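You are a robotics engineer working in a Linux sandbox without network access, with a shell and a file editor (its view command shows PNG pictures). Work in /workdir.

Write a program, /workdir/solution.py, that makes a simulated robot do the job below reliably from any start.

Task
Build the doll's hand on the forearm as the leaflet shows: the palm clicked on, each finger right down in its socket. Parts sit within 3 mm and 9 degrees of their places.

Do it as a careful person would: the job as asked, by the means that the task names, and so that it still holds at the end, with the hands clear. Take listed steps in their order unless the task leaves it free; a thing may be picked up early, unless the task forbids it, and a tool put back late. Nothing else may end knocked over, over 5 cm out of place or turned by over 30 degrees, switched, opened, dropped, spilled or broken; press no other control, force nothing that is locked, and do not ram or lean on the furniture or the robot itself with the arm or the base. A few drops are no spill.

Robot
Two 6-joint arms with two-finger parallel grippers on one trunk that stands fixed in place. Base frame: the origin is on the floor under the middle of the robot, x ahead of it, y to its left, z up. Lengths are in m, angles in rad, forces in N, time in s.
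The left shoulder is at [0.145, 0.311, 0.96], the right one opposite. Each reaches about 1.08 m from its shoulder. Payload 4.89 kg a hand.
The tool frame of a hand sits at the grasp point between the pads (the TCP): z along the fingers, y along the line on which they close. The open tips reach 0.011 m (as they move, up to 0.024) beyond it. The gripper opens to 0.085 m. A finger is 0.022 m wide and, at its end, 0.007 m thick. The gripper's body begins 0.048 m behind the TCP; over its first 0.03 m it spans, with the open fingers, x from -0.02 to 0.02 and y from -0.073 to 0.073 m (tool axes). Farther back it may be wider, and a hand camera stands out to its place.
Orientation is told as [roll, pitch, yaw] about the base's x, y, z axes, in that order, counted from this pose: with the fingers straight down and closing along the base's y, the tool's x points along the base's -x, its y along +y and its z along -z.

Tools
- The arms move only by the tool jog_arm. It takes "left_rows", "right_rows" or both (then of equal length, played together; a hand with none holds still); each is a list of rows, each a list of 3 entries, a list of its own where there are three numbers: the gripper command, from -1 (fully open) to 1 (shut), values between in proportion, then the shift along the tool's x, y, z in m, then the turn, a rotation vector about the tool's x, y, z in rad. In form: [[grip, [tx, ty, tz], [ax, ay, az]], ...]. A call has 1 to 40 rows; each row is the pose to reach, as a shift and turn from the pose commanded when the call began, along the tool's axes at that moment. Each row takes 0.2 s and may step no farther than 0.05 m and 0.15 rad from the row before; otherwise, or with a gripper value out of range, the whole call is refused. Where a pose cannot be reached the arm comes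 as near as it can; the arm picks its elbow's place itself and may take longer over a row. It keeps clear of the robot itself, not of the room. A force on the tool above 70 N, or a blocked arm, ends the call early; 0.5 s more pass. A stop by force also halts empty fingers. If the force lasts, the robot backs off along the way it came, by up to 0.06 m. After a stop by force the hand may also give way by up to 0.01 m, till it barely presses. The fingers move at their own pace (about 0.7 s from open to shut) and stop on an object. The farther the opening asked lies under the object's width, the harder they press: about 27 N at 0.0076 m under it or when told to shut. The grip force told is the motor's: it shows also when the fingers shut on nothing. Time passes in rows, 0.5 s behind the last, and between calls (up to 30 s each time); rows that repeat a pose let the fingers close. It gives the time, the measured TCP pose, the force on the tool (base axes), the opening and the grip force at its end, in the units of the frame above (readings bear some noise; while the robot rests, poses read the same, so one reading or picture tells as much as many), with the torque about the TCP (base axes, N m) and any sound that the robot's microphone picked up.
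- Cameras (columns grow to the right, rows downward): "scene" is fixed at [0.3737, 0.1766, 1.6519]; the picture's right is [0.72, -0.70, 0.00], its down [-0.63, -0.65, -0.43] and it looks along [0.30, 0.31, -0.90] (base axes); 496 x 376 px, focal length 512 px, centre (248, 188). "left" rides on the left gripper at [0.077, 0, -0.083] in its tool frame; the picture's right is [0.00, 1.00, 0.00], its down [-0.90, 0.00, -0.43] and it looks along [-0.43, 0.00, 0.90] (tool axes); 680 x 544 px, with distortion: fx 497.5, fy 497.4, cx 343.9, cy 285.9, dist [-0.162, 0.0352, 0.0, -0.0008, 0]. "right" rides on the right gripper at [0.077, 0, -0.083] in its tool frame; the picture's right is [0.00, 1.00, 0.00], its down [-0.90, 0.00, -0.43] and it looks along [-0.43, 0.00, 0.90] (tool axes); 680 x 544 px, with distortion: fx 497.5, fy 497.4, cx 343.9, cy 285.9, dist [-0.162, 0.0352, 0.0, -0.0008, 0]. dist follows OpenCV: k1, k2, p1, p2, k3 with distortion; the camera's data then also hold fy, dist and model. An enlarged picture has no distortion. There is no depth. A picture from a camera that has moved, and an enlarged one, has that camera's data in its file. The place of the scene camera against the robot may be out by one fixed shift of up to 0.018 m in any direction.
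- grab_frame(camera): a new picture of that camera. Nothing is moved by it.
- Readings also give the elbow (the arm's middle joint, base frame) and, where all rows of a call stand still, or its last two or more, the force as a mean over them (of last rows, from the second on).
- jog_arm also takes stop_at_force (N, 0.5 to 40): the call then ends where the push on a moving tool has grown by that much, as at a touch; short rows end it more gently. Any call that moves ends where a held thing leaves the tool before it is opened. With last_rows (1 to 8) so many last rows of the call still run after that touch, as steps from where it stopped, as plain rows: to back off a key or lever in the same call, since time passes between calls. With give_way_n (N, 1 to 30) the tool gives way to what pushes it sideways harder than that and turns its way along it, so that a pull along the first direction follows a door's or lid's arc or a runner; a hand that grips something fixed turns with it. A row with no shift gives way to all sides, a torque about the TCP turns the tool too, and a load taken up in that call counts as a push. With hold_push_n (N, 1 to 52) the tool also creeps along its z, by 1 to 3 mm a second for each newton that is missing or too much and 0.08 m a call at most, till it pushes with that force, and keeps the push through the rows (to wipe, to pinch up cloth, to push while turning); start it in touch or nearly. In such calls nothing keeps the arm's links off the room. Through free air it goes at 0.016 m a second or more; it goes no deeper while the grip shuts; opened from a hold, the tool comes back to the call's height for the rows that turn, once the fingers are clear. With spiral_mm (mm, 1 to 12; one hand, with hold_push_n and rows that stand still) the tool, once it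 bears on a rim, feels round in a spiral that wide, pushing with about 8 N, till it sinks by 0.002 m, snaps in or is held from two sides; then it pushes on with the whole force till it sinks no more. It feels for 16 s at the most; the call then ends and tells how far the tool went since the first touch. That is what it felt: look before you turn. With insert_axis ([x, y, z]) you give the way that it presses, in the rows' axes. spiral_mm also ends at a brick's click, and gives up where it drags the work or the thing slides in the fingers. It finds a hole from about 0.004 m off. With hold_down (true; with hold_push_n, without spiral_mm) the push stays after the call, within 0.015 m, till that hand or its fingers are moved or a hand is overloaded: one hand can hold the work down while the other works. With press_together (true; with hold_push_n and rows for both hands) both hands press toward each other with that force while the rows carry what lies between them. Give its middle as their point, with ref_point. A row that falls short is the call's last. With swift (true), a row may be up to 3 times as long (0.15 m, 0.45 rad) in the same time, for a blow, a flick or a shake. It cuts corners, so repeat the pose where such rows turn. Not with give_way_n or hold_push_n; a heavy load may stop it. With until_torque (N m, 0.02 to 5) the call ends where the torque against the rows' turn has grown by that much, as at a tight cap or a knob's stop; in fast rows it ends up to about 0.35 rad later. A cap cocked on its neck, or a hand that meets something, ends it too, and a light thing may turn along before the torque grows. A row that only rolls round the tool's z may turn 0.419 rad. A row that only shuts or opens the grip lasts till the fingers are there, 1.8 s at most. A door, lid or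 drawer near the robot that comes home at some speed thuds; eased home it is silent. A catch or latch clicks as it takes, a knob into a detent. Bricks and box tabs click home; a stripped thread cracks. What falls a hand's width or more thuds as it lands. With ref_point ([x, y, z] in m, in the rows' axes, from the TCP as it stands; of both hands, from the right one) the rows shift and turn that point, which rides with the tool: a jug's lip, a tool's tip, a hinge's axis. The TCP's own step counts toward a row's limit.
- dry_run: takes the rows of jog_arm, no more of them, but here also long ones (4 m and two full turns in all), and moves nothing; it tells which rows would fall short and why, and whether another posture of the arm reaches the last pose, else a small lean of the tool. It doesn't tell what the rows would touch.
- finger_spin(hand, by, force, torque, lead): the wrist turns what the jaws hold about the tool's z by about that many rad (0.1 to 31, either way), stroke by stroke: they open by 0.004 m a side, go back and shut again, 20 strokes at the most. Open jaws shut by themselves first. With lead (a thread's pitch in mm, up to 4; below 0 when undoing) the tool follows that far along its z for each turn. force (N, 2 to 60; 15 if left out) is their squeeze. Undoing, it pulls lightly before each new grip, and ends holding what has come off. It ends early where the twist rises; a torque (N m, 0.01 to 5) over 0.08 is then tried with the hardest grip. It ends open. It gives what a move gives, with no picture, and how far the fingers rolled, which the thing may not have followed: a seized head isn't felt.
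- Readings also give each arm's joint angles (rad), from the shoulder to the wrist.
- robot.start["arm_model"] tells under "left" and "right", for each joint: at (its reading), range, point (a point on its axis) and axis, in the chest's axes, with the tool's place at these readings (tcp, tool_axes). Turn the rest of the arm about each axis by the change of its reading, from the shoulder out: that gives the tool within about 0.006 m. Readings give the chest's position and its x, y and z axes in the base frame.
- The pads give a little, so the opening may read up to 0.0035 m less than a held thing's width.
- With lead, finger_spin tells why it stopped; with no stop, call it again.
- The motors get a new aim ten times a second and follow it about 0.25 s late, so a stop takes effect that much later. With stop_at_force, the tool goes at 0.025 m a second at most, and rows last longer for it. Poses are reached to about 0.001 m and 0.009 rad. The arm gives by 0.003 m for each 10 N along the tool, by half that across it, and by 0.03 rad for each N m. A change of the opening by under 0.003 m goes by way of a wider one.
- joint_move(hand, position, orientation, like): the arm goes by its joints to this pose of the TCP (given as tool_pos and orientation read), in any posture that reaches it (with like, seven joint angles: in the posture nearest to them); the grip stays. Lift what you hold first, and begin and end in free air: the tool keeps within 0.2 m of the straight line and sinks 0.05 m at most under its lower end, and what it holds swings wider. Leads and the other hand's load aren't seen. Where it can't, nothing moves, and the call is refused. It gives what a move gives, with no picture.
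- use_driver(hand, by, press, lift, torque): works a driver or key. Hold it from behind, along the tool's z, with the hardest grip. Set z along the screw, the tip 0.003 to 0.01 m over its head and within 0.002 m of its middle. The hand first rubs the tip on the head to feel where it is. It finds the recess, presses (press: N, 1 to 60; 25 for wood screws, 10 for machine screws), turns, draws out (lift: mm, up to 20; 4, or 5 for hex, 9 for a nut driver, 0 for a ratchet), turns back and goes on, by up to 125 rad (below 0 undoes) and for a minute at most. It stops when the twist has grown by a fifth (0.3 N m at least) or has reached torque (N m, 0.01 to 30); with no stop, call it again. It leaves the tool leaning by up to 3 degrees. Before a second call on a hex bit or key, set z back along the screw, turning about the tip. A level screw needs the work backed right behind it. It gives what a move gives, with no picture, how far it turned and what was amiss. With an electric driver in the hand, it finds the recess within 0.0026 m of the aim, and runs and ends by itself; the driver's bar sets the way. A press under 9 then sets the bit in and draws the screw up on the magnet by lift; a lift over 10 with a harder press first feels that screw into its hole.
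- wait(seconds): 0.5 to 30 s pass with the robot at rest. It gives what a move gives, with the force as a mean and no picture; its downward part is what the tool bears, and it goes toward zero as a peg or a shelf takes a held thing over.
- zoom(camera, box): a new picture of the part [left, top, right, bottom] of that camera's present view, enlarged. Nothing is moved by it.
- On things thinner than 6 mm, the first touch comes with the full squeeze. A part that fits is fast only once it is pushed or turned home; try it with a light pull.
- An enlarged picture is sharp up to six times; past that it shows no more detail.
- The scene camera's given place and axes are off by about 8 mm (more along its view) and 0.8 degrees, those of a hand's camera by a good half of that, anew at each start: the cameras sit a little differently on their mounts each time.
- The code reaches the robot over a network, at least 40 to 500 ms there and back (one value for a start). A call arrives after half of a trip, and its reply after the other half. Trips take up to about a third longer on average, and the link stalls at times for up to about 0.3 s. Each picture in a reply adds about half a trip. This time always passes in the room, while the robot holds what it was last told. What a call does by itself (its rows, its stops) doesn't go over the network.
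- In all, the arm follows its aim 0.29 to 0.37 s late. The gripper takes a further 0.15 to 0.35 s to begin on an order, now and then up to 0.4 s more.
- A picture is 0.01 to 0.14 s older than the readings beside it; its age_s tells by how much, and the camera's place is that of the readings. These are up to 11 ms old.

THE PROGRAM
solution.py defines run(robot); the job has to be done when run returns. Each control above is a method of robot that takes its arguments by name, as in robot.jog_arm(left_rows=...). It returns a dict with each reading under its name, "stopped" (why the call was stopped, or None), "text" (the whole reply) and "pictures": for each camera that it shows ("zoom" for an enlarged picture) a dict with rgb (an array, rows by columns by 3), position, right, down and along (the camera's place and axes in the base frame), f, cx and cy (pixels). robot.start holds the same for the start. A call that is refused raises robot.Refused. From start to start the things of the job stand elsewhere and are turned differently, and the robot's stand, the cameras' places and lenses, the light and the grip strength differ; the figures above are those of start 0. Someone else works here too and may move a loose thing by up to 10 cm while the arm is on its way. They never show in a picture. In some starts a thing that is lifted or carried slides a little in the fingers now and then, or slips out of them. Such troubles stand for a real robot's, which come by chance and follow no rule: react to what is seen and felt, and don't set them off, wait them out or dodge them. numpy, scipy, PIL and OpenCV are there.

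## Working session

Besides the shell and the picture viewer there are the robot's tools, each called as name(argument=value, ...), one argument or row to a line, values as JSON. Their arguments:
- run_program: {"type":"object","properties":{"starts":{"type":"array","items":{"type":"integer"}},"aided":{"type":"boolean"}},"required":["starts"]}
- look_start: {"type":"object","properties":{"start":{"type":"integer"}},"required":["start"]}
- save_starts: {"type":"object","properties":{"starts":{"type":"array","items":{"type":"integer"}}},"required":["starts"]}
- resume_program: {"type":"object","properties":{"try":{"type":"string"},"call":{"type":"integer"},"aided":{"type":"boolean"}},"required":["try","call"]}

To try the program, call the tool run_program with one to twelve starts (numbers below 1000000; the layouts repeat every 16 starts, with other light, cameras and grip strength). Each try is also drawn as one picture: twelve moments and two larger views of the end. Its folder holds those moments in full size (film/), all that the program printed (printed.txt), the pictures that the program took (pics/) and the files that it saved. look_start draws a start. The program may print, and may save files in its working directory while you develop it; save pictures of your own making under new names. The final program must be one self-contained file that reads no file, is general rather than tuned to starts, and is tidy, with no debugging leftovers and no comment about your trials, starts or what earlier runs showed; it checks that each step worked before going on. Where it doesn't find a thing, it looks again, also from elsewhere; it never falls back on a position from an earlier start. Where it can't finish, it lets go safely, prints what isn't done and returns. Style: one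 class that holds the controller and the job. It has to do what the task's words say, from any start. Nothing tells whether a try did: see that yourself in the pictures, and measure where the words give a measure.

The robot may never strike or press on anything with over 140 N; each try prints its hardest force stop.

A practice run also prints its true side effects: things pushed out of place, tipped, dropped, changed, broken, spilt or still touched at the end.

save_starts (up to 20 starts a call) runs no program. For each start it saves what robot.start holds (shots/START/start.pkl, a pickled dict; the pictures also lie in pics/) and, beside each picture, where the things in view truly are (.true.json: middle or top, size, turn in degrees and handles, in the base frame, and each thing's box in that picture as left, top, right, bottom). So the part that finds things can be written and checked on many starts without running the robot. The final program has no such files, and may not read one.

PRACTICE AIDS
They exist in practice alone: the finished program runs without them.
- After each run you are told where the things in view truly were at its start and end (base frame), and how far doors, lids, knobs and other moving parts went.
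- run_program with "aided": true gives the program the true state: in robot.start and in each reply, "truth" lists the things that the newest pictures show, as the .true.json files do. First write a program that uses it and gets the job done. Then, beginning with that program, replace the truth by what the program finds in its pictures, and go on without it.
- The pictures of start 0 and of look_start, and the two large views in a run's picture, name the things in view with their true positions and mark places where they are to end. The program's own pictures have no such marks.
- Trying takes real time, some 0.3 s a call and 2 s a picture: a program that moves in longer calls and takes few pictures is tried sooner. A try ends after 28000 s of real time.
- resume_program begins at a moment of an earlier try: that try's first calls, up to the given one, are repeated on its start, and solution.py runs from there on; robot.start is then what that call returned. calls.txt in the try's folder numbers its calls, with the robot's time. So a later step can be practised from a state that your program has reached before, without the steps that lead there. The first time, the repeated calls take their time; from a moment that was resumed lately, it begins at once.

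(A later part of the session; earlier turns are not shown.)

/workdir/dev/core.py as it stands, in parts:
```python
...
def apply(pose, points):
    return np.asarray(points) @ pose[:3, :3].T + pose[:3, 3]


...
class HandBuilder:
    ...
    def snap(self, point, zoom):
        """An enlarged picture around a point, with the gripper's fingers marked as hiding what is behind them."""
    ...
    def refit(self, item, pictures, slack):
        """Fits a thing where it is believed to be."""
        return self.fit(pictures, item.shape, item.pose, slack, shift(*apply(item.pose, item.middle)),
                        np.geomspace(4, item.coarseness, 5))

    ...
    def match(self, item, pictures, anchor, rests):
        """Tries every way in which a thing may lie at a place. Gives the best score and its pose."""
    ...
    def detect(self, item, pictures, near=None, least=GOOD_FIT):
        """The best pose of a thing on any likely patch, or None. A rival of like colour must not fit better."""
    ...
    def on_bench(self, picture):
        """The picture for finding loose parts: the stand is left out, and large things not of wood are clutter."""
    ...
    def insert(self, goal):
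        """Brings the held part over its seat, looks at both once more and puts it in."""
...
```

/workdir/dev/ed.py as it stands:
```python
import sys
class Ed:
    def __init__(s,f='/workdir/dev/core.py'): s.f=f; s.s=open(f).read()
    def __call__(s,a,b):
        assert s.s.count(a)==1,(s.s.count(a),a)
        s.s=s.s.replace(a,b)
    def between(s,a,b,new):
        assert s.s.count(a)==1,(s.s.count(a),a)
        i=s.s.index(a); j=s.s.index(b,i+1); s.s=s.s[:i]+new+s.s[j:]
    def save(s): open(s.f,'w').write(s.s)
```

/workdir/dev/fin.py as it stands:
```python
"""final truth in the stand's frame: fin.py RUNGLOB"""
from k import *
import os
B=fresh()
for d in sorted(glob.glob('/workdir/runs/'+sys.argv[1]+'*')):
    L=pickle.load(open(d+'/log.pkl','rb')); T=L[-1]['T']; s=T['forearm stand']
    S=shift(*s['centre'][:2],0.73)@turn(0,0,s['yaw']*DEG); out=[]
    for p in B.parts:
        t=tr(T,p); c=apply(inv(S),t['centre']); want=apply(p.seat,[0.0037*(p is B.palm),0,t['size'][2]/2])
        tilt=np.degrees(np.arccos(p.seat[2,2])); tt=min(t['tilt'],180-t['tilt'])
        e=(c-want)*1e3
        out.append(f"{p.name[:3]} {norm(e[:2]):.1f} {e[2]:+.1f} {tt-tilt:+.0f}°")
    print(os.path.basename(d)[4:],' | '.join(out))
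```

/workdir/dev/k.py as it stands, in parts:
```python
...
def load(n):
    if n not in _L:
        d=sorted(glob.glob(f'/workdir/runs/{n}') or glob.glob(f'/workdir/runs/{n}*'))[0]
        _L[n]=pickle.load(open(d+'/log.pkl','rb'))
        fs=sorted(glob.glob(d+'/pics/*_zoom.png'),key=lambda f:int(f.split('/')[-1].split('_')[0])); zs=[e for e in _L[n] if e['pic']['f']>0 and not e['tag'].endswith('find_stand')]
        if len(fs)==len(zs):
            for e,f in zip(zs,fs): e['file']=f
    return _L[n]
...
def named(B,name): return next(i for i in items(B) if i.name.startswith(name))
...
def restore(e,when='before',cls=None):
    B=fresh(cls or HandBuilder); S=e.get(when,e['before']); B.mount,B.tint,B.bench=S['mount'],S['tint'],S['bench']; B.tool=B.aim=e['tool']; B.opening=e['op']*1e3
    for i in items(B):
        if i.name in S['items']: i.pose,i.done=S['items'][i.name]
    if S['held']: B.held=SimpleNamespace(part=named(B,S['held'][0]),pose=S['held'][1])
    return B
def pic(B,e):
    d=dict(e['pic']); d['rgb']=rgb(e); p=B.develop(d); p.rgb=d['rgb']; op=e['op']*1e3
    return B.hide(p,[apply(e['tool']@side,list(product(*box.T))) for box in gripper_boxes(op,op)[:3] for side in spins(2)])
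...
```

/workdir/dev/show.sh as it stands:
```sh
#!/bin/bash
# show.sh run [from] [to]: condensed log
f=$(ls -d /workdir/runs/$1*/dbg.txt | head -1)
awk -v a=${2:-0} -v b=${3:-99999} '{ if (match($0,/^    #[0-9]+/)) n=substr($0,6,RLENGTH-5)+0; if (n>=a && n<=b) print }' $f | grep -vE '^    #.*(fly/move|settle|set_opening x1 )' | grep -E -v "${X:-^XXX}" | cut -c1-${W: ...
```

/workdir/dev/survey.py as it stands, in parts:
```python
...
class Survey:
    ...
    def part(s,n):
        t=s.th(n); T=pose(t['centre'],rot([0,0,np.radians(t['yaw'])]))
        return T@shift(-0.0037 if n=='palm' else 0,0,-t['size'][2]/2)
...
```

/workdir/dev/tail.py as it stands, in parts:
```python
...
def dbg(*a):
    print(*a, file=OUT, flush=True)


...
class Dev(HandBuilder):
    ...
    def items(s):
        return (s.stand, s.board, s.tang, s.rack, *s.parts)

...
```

```bash
cd /workdir/dev; python3 fin.py 038; W=220 X='take_stock|^        (board|tang|rack|ring|cuff|palm|green|yellow|purple|pink)|TEXT' ./show.sh 038_start80 150 200 | head -90; python3 k.py 038_start80:'red finger.*place/grasp' 038_start76:'red finger.*place/grasp' 4 340
```

```text
start68 cuf 0.0 +0.4 +0° | pal 0.8 +0.3 +0° | pin 1.3 +0.8 +5° | red 1.5 -0.1 +5° | gre 0.7 +0.0 -0° | yel 0.4 +0.9 -0° | pur 0.3 +0.4 +0° | rin 0.7 -0.6 +5°
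start71 cuf 1.0 +0.4 +0° | pal 0.6 +0.3 +0° | pin 0.9 +0.8 +5° | red 2.2 -0.1 +5° | gre 0.9 +0.0 -0° | yel 1.2 +0.9 -0° | pur 1.0 +0.4 +0° | rin 1.2 -0.6 +4°
start72 cuf 1.0 +0.4 +0° | pal 0.9 +0.3 +0° | pin 2.1 +0.8 +5° | red 1.7 -0.1 +5° | gre 0.4 +0.0 -0° | yel 0.9 +0.9 -0° | pur 0.8 +0.4 +0° | rin 1.0 -0.6 +1°
start73 cuf 1.4 +0.4 +0° | pal 1.4 +0.3 +0° | pin 0.9 -0.2 +5° | red 2.2 -0.1 +5° | gre 0.3 +0.0 -0° | yel 0.2 +0.9 -0° | pur 1.4 +0.4 +0° | rin 0.9 -0.6 +2°
start76 cuf 1.0 +0.4 +0° | pal 0.7 +0.3 +0° | pin 2.1 -0.2 +5° | red 1.2 -0.1 +5° | gre 0.7 +1.0 -0° | yel 0.2 +0.9 -0° | pur 1.6 +0.4 +5° | rin 0.1 +0.4 +4°
start80 cuf 0.0 +0.4 +0° | pal 0.8 +0.3 +0° | pin 1.5 +0.8 +5° | red 2.0 -0.1 +5° | gre 1.0 +1.0 -0° | yel 1.0 +0.9 +2° | pur 0.9 +0.4 +0° | rin 0.9 +0.4 +5°
    #150 t=333 place/let_go/set_opening x3 at [657.3 332.9 879. ] rpy [ 24. -35.  28.] err [-0.4  0.3  0.3] [-2. -0. -2.] F [1.0, -0.3, 0.1] op 0.0194   
    #151 t=335 place/let_go x6 at [643.  301.  917.1] rpy [ 24. -35.  28.] err [0.2 0.1 0.5] [-3.  0. -3.] F [-0.4, -0.8, 0.6] op 0.0194   
    #154 t=344 PIC[42] place/check
  track_stand [0.1s] True q 0.68 [ 0.1 -0.4  1. ] tilt 0 yaw -113 (true 0 -113 age 0)
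  check [0.2s] 
        red finger: done False offset [3.9 0.7 8.2] [-0.3 -0.2  1. ] tilt 49 yaw -112 (true 50 -59 age 0) q [0.75, 0.67, 0.68, 0.81, 0.8, 0.81, 0.84, 0.83, 0.84]
===== red finger
    #156 t=346 PIC[43] check
  track_stand [0.1s] True q 0.69 [ 0.1 -0.4  1.1] tilt 0 yaw -113 (true 0 -113 age 0)
  check [0.3s] 
        red finger: done False offset [3.9 0.7 8.1] [-0.3 -0.3  0.9] tilt 49 yaw -112 (true 50 -59 age 0) q [0.84, 0.7, 0.69, 0.79, 0.78, 0.8, 0.84, 0.84, 0.84]
  plan [0.3s] lie None awk False leeway 0.002 run 0.04 cost 4.5 opening 19.4 in part [ 8.5  0.  46.7] z [-0.5, 0.0, -0.87] take [-3.1 -3.3 20.1 55.5] put [ 1.1 -4.9 11.  65.6]
    #159 t=357 place/grasp/fly/creep/move x6 at [657.2 324.7 915.4] rpy [  9. -18.  52.] err [-0.4  0.3 -0.1] [-1.  1. -0.] F [0.9, 0.2, -0.6] op 0.0197 {'stop_at_force': 6}  
    #160 t=357 PIC[44] place/grasp
  SETBACK the red finger is not where it was
    #163 t=362 PIC[45] recover/follow_stand
  track_stand [0.6s] True q 0.70 [ 0.2 -0.2  1.1] tilt 0 yaw -114 (true 0 -113 age 0)
  follow_stand [1.3s] [ 0.2 -0.2  1.1] tilt 0 yaw -114 (true 0 -113 age 0)
===== red finger
    #165 t=368 PIC[46] check
  track_stand [0.1s] True q 0.69 [ 0.1 -0.4  1.1] tilt 0 yaw -113 (true 0 -113 age 0)
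  check [0.2s] 
        red finger: done False offset [3.9 0.7 8.1] [-0.3 -0.3  1. ] tilt 49 yaw -112 (true 50 -59 age 0) q [0.7, 0.69, 0.69, 0.79, 0.79, 0.75, 0.84, 0.83, 0.84]
  plan [0.3s] lie None awk False leeway 0.002 run 0.04 cost 3.8 opening 19.4 in part [ 4.4  0.  48.4] z [-0.26, 0.0, -0.97] take [-9.9 -2.3 38.6 33.9] put [-4.8 -9.  25.6 69.9]
    #168 t=379 place/grasp/fly/creep/move x8 at [653.3 309.  906.6] rpy [ 32. -22.  18.] err [ 0.   0.2 -0.2] [4. 1. 2.] F [-0.5, -0.3, -0.1] op 0.0197 {'stop_at_force': 6}  
    #169 t=379 PIC[47] place/grasp
    #170 t=380 place/grasp/creep/move x4 at [655.4 313.5 898. ] rpy [ 32. -22.  20.] err [ 0.4 -0.2  0.4] [4. 1. 2.] F [0.2, 0.4, -0.1] op 0.0197 {'stop_at_force': 6}  
    #171 t=383 place/grasp/creep/move x6 at [658.8 331.8 875.3] rpy [ 32. -22.  20.] err [ 0.2  0.1 -0.3] [4. 1. 2.] F [-0.7, 0.1, 0.0] op 0.0197 {'stop_at_force': 6}  
    #172 t=385 place/grasp/set_opening x4 at [658.8 331.7 875.3] rpy [ 32. -22.  20.] err [ 0.2  0.  -0.3] [3. 1. 1.] F [-0.5, -0.2, 0.3] op 0.0094   
  grasp [0.1s] op 9.4 [-0.9 -1.6  0.9] tilt 49 yaw 11 (true 50 -59 age 0)
    #173 t=391 place/push_home x28 at [659.6 332.8 874.1] rpy [ 32. -22.  20.] err [-0.5 -0.2  1.5] [2. 3. 2.] F [-1.2, -6.0, 6.6] op 0.0094 {'hold_push_n': 9, 'give_way_n': 1}  
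    #174 t=397 place/push_home x28 at [660.1 334.  873.8] rpy [ 32. -22.  21.] err [-0.7  0.5  1. ] [ 1. 11. -5.] F [-1.3, -5.9, 6.6] op 0.0094 {'hold_push_n': 9}  
    #175 t=400 place/let_go/set_opening x3 at [660.1 334.  873.8] rpy [ 32. -22.  21.] err [0. 0. 0.] [ 2. -0.  0.] F [-0.1, 0.2, 0.0] op 0.019   
    #176 t=402 place/let_go x6 at [654.5 304.9 911.8] rpy [ 32. -22.  21.] err [0.5 0.3 3.8] [-6. -2.  3.] F [-0.3, 0.0, -0.1] op 0.019   
    #179 t=410 PIC[48] place/check
  track_stand [0.1s] True q 0.70 [ 0.1 -0.4  1.1] tilt 0 yaw -113 (true 0 -113 age 0)
  check [0.2s] 
        red finger: done False offset [1.1 0.6 5.5] [-0.1 -0.2  0.4] tilt 46 yaw -113 (true 47 -58 age 0) q [0.83, 0.7, 0.7, 0.8, 0.79, 0.81, 0.87, 0.87, 0.39]
===== red finger
    #181 t=412 PIC[49] check
  track_stand [0.2s] True q 0.72 [ 0.1 -0.3  1.1] tilt 0 yaw -113 (true 0 -113 age 0)
  check [0.3s] 
        red finger: done False offset [1.1 0.6 5.3] [-0.1 -0.2  0.4] tilt 46 yaw -113 (true 47 -58 age 0) q [0.39, 0.71, 0.72, 0.81, 0.81, 0.81, 0.86, 0.86, 0.39]
  plan [0.5s] lie None awk False leeway 0.002 run 0.04 cost 4.5 opening 19.4 in part [ 8.5  0.  46.7] z [-0.5, 0.0, -0.87] take [  1.6 -24.1   9.3  85.6] put [ 1.1 -4.9 11.  65.6]
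    #184 t=424 place/grasp/fly/creep/move x7 at [640.3 336.2 912.2] rpy [-24. -10.  91.] err [ 0.  -0.2 -0.1] [1. 3. 0.] F [0.0, 0.2, -0.3] op 0.0199 {'stop_at_force': 6}  
    #185 t=424 PIC[50] place/grasp
  SETBACK the red finger is not where it was
    #188 t=431 PIC[51] recover/follow_stand
  track_stand [0.6s] True q 0.65 [ 0.3 -0.2  1.1] tilt 0 yaw -113 (true 0 -113 age 0)
  follow_stand [1.3s] [ 0.3 -0.2  1.1] tilt 0 yaw -113 (true 0 -113 age 0)
===== red finger
    #190 t=436 PIC[52] check
  track_stand [0.1s] True q 0.70 [ 0.1 -0.1  1.1] tilt 0 yaw -113 (true 0 -113 age 0)
  check [0.2s] 
        red finger: done False offset [1.  0.5 5.4] [-0.1  0.1  0.4] tilt 46 yaw -113 (true 47 -58 age 0) q [0.65, 0.71, 0.7, 0.79, 0.8, 0.51, 0.88, 0.87, 0.38]
  plan [0.5s] lie None awk False leeway 0.002 run 0.04 cost 3.8 opening 19.4 in part [ 4.4  0.  48.4] z [-0.26, 0.0, -0.97] take [-11.2   4.5  43.4   9.7] put [-4.8 -9.  25.6 69.8]
    #193 t=447 place/grasp/fly/creep/move x8 at [658.7 307.6 902.1] rpy [44. -2. -4.] err [-0.2  0.3  0. ] [-3.  1. -0.] F [-0.4, 0.3, 0.2] op 0.0199 {'stop_at_force': 6}  
    #194 t=447 PIC[53] place/grasp
    #195 t=449 place/grasp/creep/move x4 at [659.8 312.3 894.5] rpy [44. -2. -3.] err [-0.1 -0.4 -0.2] [-2. -3.  3.] F [-0.3, 0.1, 0.6] op 0.0199 {'stop_at_force': 6}  
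    #196 t=451 place/grasp/creep/move x6 at [661.3 333.4 872.6] rpy [44. -2. -3.] err [ 0.2 -0.2  0.2] [-2. -3.  3.] F [0.1, -0.5, 0.6] op 0.0199 {'stop_at_force': 6}  
    #197 t=453 place/grasp/set_opening x4 at [661.5 333.4 872.8] rpy [44. -2. -3.] err [-0. -0.  0.] [-2.  2. -1.] F [0.0, 0.1, 0.3] op 0.0101   
  grasp [0.1s] op 10.1 [-0.7 -1.1  0.4] tilt 47 yaw -13 (true 48 -58 age 0)
    #198 t=459 place/push_home x28 at [661.6 333.7 872.7] rpy [44. -2. -3.] err [-0.1  0.1  0.3] [ 1. -0. -2.] F [-2.1, -5.3, 7.2] op 0.0096 {'hold_push_n': 9, 'give_way_n': 1}  
    #199 t=462 place/let_go/set_opening x3 at [661.6 333.6 872.8] rpy [44. -2. -3.] err [-0.  -0.  -0.1] [-2.  1.  1.] F [0.5, -0.8, 0.8] op 0.0193   
    #200 t=464 place/let_go x6 at [659.3 300.2 908.2] rpy [44. -2. -3.] err [-0.7  0.2  3.2] [-1.  1.  1.] F [-0.6, -0.2, -0.6] op 0.0193   
```

View /workdir/v/a.png

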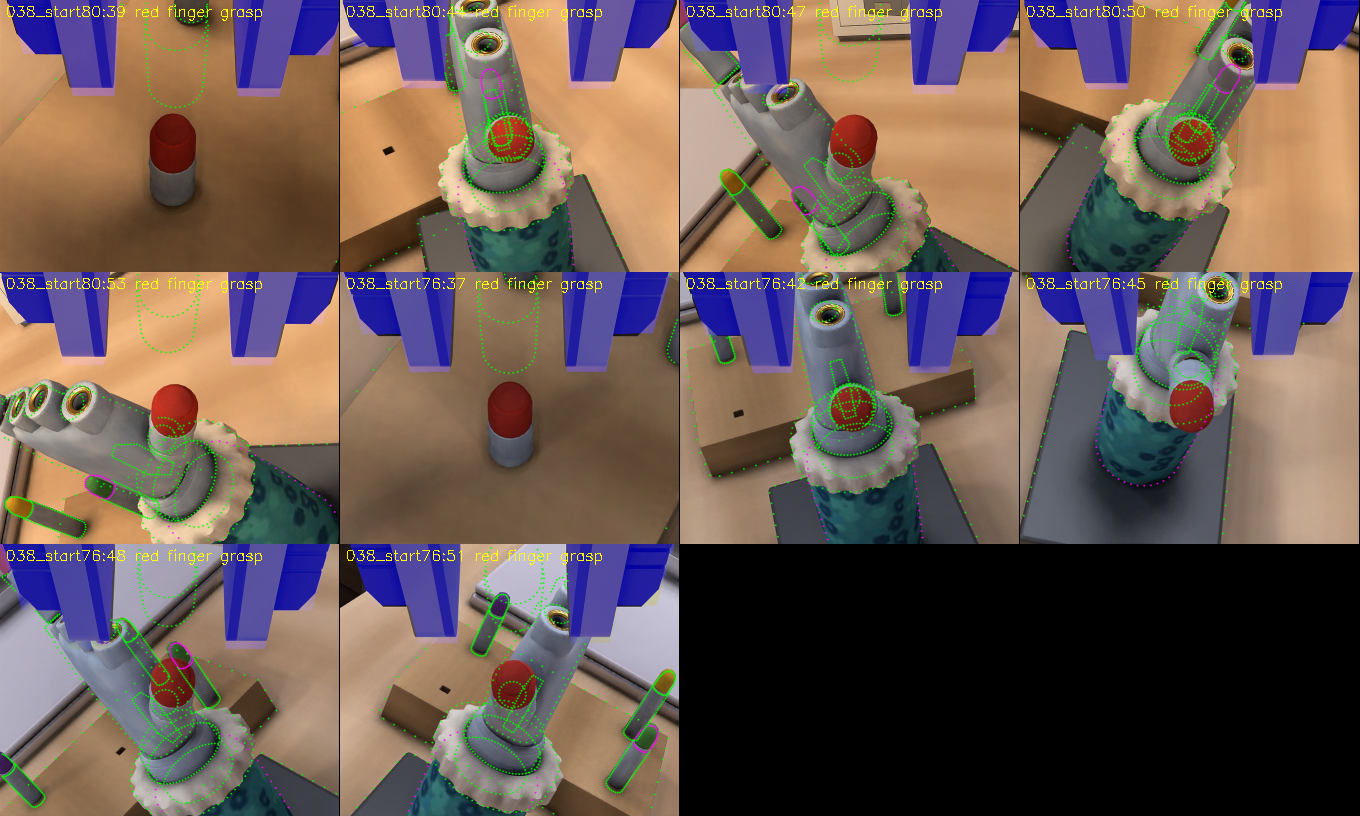

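```bash
cd /workdir/dev; cat > /tmp/e.py <<'E'
import sys; sys.path.insert(0,'/workdir/dev')
from ed import Ed
e=Ed()
e("""        on_hand = part.kind == 'finger' and point[2] > self.bench + 0.1
        part.pose = self.detect(part, pictures if on_hand else [self.on_bench(p) for p in pictures], near=point)
""","""        on_hand = self.on_hand(part)
        part.pose = self.detect(part, pictures if on_hand else [self.on_bench(p) for p in pictures], near=point)
""")
e("""    def in_clutter(self, picture, item, pose):
""","""    def on_hand(self, part):
        \"\"\"Whether a part is a finger up on the hand, where it may be seen against the stand.\"\"\"
        return part.kind == 'finger' and apply(part.pose, part.middle)[2] > self.bench + 0.1

    def in_clutter(self, picture, item, pose):
""")
e("""        quality, pose = self.refit(part, [self.on_bench(self.snap(middle, 3))], (1.5, 1.5, 0.2, 0.2, 0.2, 2))
""","""        picture = self.snap(middle, 3)
        picture = picture if self.on_hand(part) else self.on_bench(picture)
        quality, pose = self.refit(part, [picture], (1.5, 1.5, 0.2, 0.2, 0.2, 2))
""")
e.save()
E
python3 /tmp/e.py; awk 'length>120' core.py; cat > z2.py <<'E'
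from k import *
for run in sorted(glob.glob('/workdir/runs/038*')):
    L=load(run.split('/')[-1])
    for i,e in enumerate(L):
        if e['tag'].endswith('place/grasp'):
            B=restore(e); part=named(B,e['part'])
            if part.pose is None or apply(part.pose,part.middle)[2]<B.bench+0.07: continue
            p=pic(B,e); q0,p0=B.refit(part,[B.on_bench(p)],(1.5, 1.5, 0.2, 0.2, 0.2, 2)); q1,p1=B.refit(part,[p],(1.5, 1.5, 0.2, 0.2, 0.2, 2))
            print(run[-7:],i,part.name,'%.2f %.2f'%(q0,q1),(apply(p1,part.middle)-apply(part.pose,part.middle))*1e3)
E
python3 z2.py
```

```text
start68 23 palm 0.94 0.81 [ 1.04 -1.06  0.03]
start68 33 pink finger 0.85 0.85 [ 0.54 -0.37 -0.01]
start68 43 red finger 0.56 0.52 [0.48 1.15 0.04]
start68 54 green finger 0.58 0.58 [-0.55  0.76 -0.  ]
start68 63 yellow finger 0.54 0.51 [-0.48  1.04  0.01]
start68 72 purple finger 0.62 0.62 [ 0.71 -2.08 -0.04]
start71 23 palm 0.92 0.79 [1.21 0.04 0.03]
start71 33 pink finger 0.80 0.80 [0.48 0.18 0.01]
start71 43 red finger 0.48 0.47 [0.07 2.02 0.08]
start71 54 green finger 0.53 0.52 [-1.03  0.55 -0.01]
start71 63 yellow finger 0.58 0.56 [-0.73  0.28 -0.01]
start71 72 purple finger 0.75 0.75 [ 0.43 -1.03 -0.  ]
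start72 23 palm 0.95 0.82 [ 0.65 -0.9   0.06]
start72 33 pink finger 0.88 0.88 [0.43 0.22 0.01]
start72 43 red finger 0.53 0.49 [0.73 1.7  0.06]
start72 54 green finger 0.59 0.56 [-0.42  0.46  0.  ]
start72 63 yellow finger 0.54 0.50 [-0.37  0.8   0.01]
start72 72 purple finger 0.75 0.70 [ 0.36 -1.    0.03]
start73 23 palm 0.91 0.79 [ 1.26 -0.34  0.04]
start73 33 pink finger 0.80 0.80 [0.3 0.8 0. ]
start73 43 red finger 0.54 0.71 [-0.35  1.04  0.04]
start73 54 green finger 0.58 0.64 [-1.11  0.53  0.01]
start73 63 yellow finger 0.58 0.52 [-0.93 -0.07  0.  ]
start73 72 purple finger 0.70 0.67 [ 0.02 -0.12  0.02]
start76 23 palm 0.91 0.78 [ 1.19 -0.27  0.04]
start76 33 pink finger 0.78 0.78 [0.78 0.95 0.01]
start76 42 red finger 0.00 0.65 [ 0.06 -0.64 -0.01]
start76 45 red finger 0.43 0.69 [ 0.08 -0.69  0.02]
start76 48 red finger 0.83 0.66 [ 0.2  -0.68 -0.02]
start76 51 red finger 0.80 0.64 [ 0.55 -1.02 -0.03]
start76 60 green finger 0.59 0.60 [-0.93  0.28  0.  ]
start76 69 yellow finger 0.69 0.68 [-0.91  0.41  0.01]
start76 78 purple finger 0.69 0.69 [ 0.74 -1.4  -0.02]
start80 25 palm 0.94 0.82 [ 1.29 -1.54  0.03]
start80 35 pink finger 0.77 0.87 [ 1.21 -0.74 -0.01]
start80 44 red finger 0.25 0.55 [-0.06 -1.23  0.  ]
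start80 47 red finger 0.83 0.70 [-0.25 -1.39 -0.01]
start80 50 red finger 0.00 0.52 [ 0.5  -1.51  0.  ]
start80 53 red finger 0.77 0.65 [-0.33 -1.37  0.  ]
start80 62 green finger 0.59 0.62 [ 0.14 -0.5   0.01]
start80 71 yellow finger 0.61 0.60 [-0.22  0.04  0.03]
start80 80 purple finger 0.64 0.64 [ 1.03 -2.58 -0.04]
start80 83 purple finger 0.76 0.74 [ 2.2  -3.   -0.07]
```

```bash
cd /workdir/dev; W=200 X='take_stock|^        (board|tang|rack|ring|cuff|palm|green|yellow|purple|pink)|TEXT|track_stand|PIC|let_go|creep' ./show.sh 038_start76 140 205 | head -70; grep -h "push_home \[" /workdir/runs/035*/dbg.txt | awk '{print $3,$5,$6,$7,$8}' | tr -d '[]' | awk '{printf "%s ", $NF=="" ? $(NF-1) : $0; print ""}' | head -0; python3 - <<'E'
import glob,re,collections,numpy as np
H=collections.defaultdict(list)
for f in glob.glob('/workdir/runs/03[4-7]*/dbg.txt'):
    part=None
    for l in open(f):
        if l.startswith('====='): part=l[6:].strip()
        m=re.match(r'\s+push_home \[.*?\] (\w+) at \[(.*?)\]',l)
        if m and '037' not in f: H[part].append(float(m.group(2).split()[2]))
for k,v in H.items(): print(k,len(v),np.percentile(v,[0,10,50,90,97,100]).round(1))
E
```

```text
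  track_held [0.0s] q [0.77, 0.76, 0.31] in hand [-0.4  0.3 47.3] moved [-0.3  0.2 -1.6] [-0.1 -0.1 -0. ] vs truth [ 0.4  0.3 -0.2] tilt 42 yaw 43 (true 43 -81 age 0)
    #144 t=296 place/insert/move x5 at [617.6 281.8 877.8] rpy [ 24. -35.  43.] err [-0.4 -0.1 -1. ] [-5.  4.  1.] F [-0.3, 0.0, -0.1] op 0.0095 {'stop_at_force': 4}  
  check [0.2s] 
        red finger: done False offset [ 5.6  0.8 10.7] [-0.2 -0.1  0.4] tilt 52 yaw -99 (true 52 -72 age 0) q [0.58, 0.75, 0.75, 0.89, 0.87, 0.53, 0.47, 0.86, 0.86]
===== red finger
  check [0.2s] 
        red finger: done False offset [ 5.5  0.8 10.9] [-0.3 -0.3  0.3] tilt 52 yaw -99 (true 52 -72 age 0) q [0.86, 0.76, 0.76, 0.85, 0.85, 0.48, 0.46, 0.86, 0.87]
  plan [0.3s] lie None awk False leeway 0.002 run 0.04 cost 4.5 opening 19.4 in part [ 8.5  0.  46.7] z [-0.5, 0.0, -0.87] take [-9.8  4.  22.8 77. ] put [-4.4 -1.  12.  85.1]
  SETBACK the red finger is not where it was
  follow_stand [1.8s] [ 0.3 -0.   0.8] tilt 0 yaw -100 (true 0 -99 age 0)
===== red finger
  check [0.2s] 
        red finger: done False offset [ 5.7  0.8 10.7] [-0.2 -0.5  0.5] tilt 52 yaw -98 (true 52 -72 age 0) q [0.8, 0.73, 0.73, 0.85, 0.85, 0.77, 0.45, 0.86, 0.87]
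  plan [0.3s] lie None awk False leeway 0.002 run 0.04 cost 5.2 opening 19.4 in part [12.  0. 44.] z [-0.71, 0.0, -0.71] take [ -1.8 -15.3   4.6  88.7] put [ 2.4  0.6 -2.9 78.4]
    #167 t=349 place/grasp/set_opening x4 at [611.4 286.1 878.4] rpy [-15.  -5.  88.] err [ 0.1 -0.7 -0.3] [4. 1. 2.] F [2.4, -0.2, 0.4] op 0.0097   
  grasp [0.1s] op 9.7 [-0.2 -1.2  0.3] tilt 52 yaw 104 (true 53 -71 age 0)
    #168 t=355 place/push_home x28 at [611.9 287.4 878.3] rpy [-15.  -4.  88.] err [-1.2 -0.9  0.1] [-2. 22.  1.] F [-1.9, -4.8, 4.9] op 0.0097 {'hold_push_n': 9, 'give_way_n': 1}  
    #169 t=361 place/push_home x28 at [611.9 287.7 878.3] rpy [-15.  -4.  88.] err [-0.3  0.   0. ] [2. 2. 1.] F [-1.0, -6.5, 6.6] op 0.0097 {'hold_push_n': 9}  
  check [0.2s] 
        red finger: done False offset [4.7 0.7 9. ] [ 0.1 -0.2  0.1] tilt 50 yaw -99 (true 51 -74 age 0) q [0.43, 0.73, 0.74, 0.86, 0.86, 0.46, 0.84, 0.83, 0.83]
===== red finger
  check [0.2s] 
        red finger: done False offset [4.9 0.7 8.9] [ 0.  -0.2  0.3] tilt 50 yaw -99 (true 51 -74 age 0) q [0.83, 0.74, 0.74, 0.87, 0.86, 0.45, 0.85, 0.84, 0.85]
  plan [0.4s] lie None awk False leeway 0.002 run 0.04 cost 3.8 opening 19.4 in part [ 4.4  0.  48.4] z [-0.26, 0.0, -0.97] take [-15.5  12.7  37.7  58.2] put [-10.8   0.8  27.   91.7]
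    #183 t=392 place/grasp/set_opening x4 at [617.2 279.2 874.8] rpy [ 33. -23.  32.] err [ 0.1  0.1 -0.1] [-0.  0. -0.] F [0.4, 0.1, 0.4] op 0.0102   
  grasp [0.1s] op 10.2 [ 0.3 -1.   0.1] tilt 50 yaw 22 (true 51 -74 age 0)
    #184 t=399 place/push_home x28 at [617.7 280.8 874.2] rpy [ 33. -23.  33.] err [-0.9  0.4  1.4] [ 0.  5. -7.] F [-0.8, -6.2, 6.6] op 0.0102 {'hold_push_n': 9, 'give_way_n': 1}  
    #185 t=405 place/push_home x28 at [617.7 281.1 874.1] rpy [ 33. -23.  33.] err [-0.1  0.1  0.3] [0. 0. 0.] F [-1.1, -6.8, 6.4] op 0.0095 {'hold_push_n': 9}  
  check [0.2s] 
        red finger: done False offset [2.4 0.5 6.4] [ 0.2 -0.  -0.1] tilt 48 yaw -99 (true 49 -78 age 0) q [0.83, 0.75, 0.75, 0.85, 0.85, 0.45, 0.87, 0.86, 0.8]
===== red finger
  check [0.2s] 
        red finger: done False offset [2.4 0.5 6.3] [-0.3  0.1 -0. ] tilt 48 yaw -99 (true 49 -78 age 0) q [0.8, 0.75, 0.75, 0.86, 0.87, 0.53, 0.86, 0.86, 0.78]
  plan [0.6s] lie None awk False leeway 0.002 run 0.04 cost 3.8 opening 19.4 in part [ 4.4  0.  48.4] z [-0.26, 0.0, -0.97] take [-14.3  -8.   35.2 118.5] put [-10.7   0.8  27.   91.8]
    #199 t=439 place/grasp/set_opening x4 at [614.4 283.8 876. ] rpy [-26. -26. 112.] err [0. 0. 0.] [ 0. -1.  0.] F [-0.3, -0.3, 0.6] op 0.0094   
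  grasp [0.1s] op 9.4 [ 0.4 -1.  -0.1] tilt 48 yaw 120 (true 49 -78 age 0)
    #200 t=445 place/push_home x28 at [614.6 285.2 875.1] rpy [-26. -25. 112.] err [-0.7 -0.   1.5] [-8.  8. -6.] F [-1.3, -6.5, 6.3] op 0.0094 {'hold_push_n': 9, 'give_way_n': 1}  
  check [0.2s] 
        red finger: done True offset [1.1 0.5 5.1] [ 0.1 -0.7  0.3] tilt 46 yaw -99 (true 47 -78 age 0) q [0.8, 0.74, 0.74, 0.87, 0.87, 0.45, 0.84, 0.84, 0.4]
===== green finger
cuff 22 [-1.1 -0.8 -0.1  0.6  1.2  1.9]
palm 23 [-2.3 -1.6 -0.1  0.5  4.2 10.9]
pink finger 24 [-1.9 -1.4 -0.8  0.1  3.3  9.9]
red finger 22 [-2.7 -2.5 -1.   0.8  1.6  2.7]
green finger 23 [-1.5 -1.3 -0.7  0.1  2.4  6.7]
yellow finger 26 [-1.7 -1.4 -0.1  7.8 13.  14.7]
purple finger 23 [-2.1 -1.8 -0.3  0.3  0.4  0.5]
ring 76 [-2.  -0.8  0.2  0.8  1.2  1.8]
```

```bash
cd /workdir/dev; cp core.py core_039.py; cp core.py ../solution.py; python3 -m pyflakes ../solution.py 2>&1 | head
```

```text
python3.13: No module named pyflakes
```

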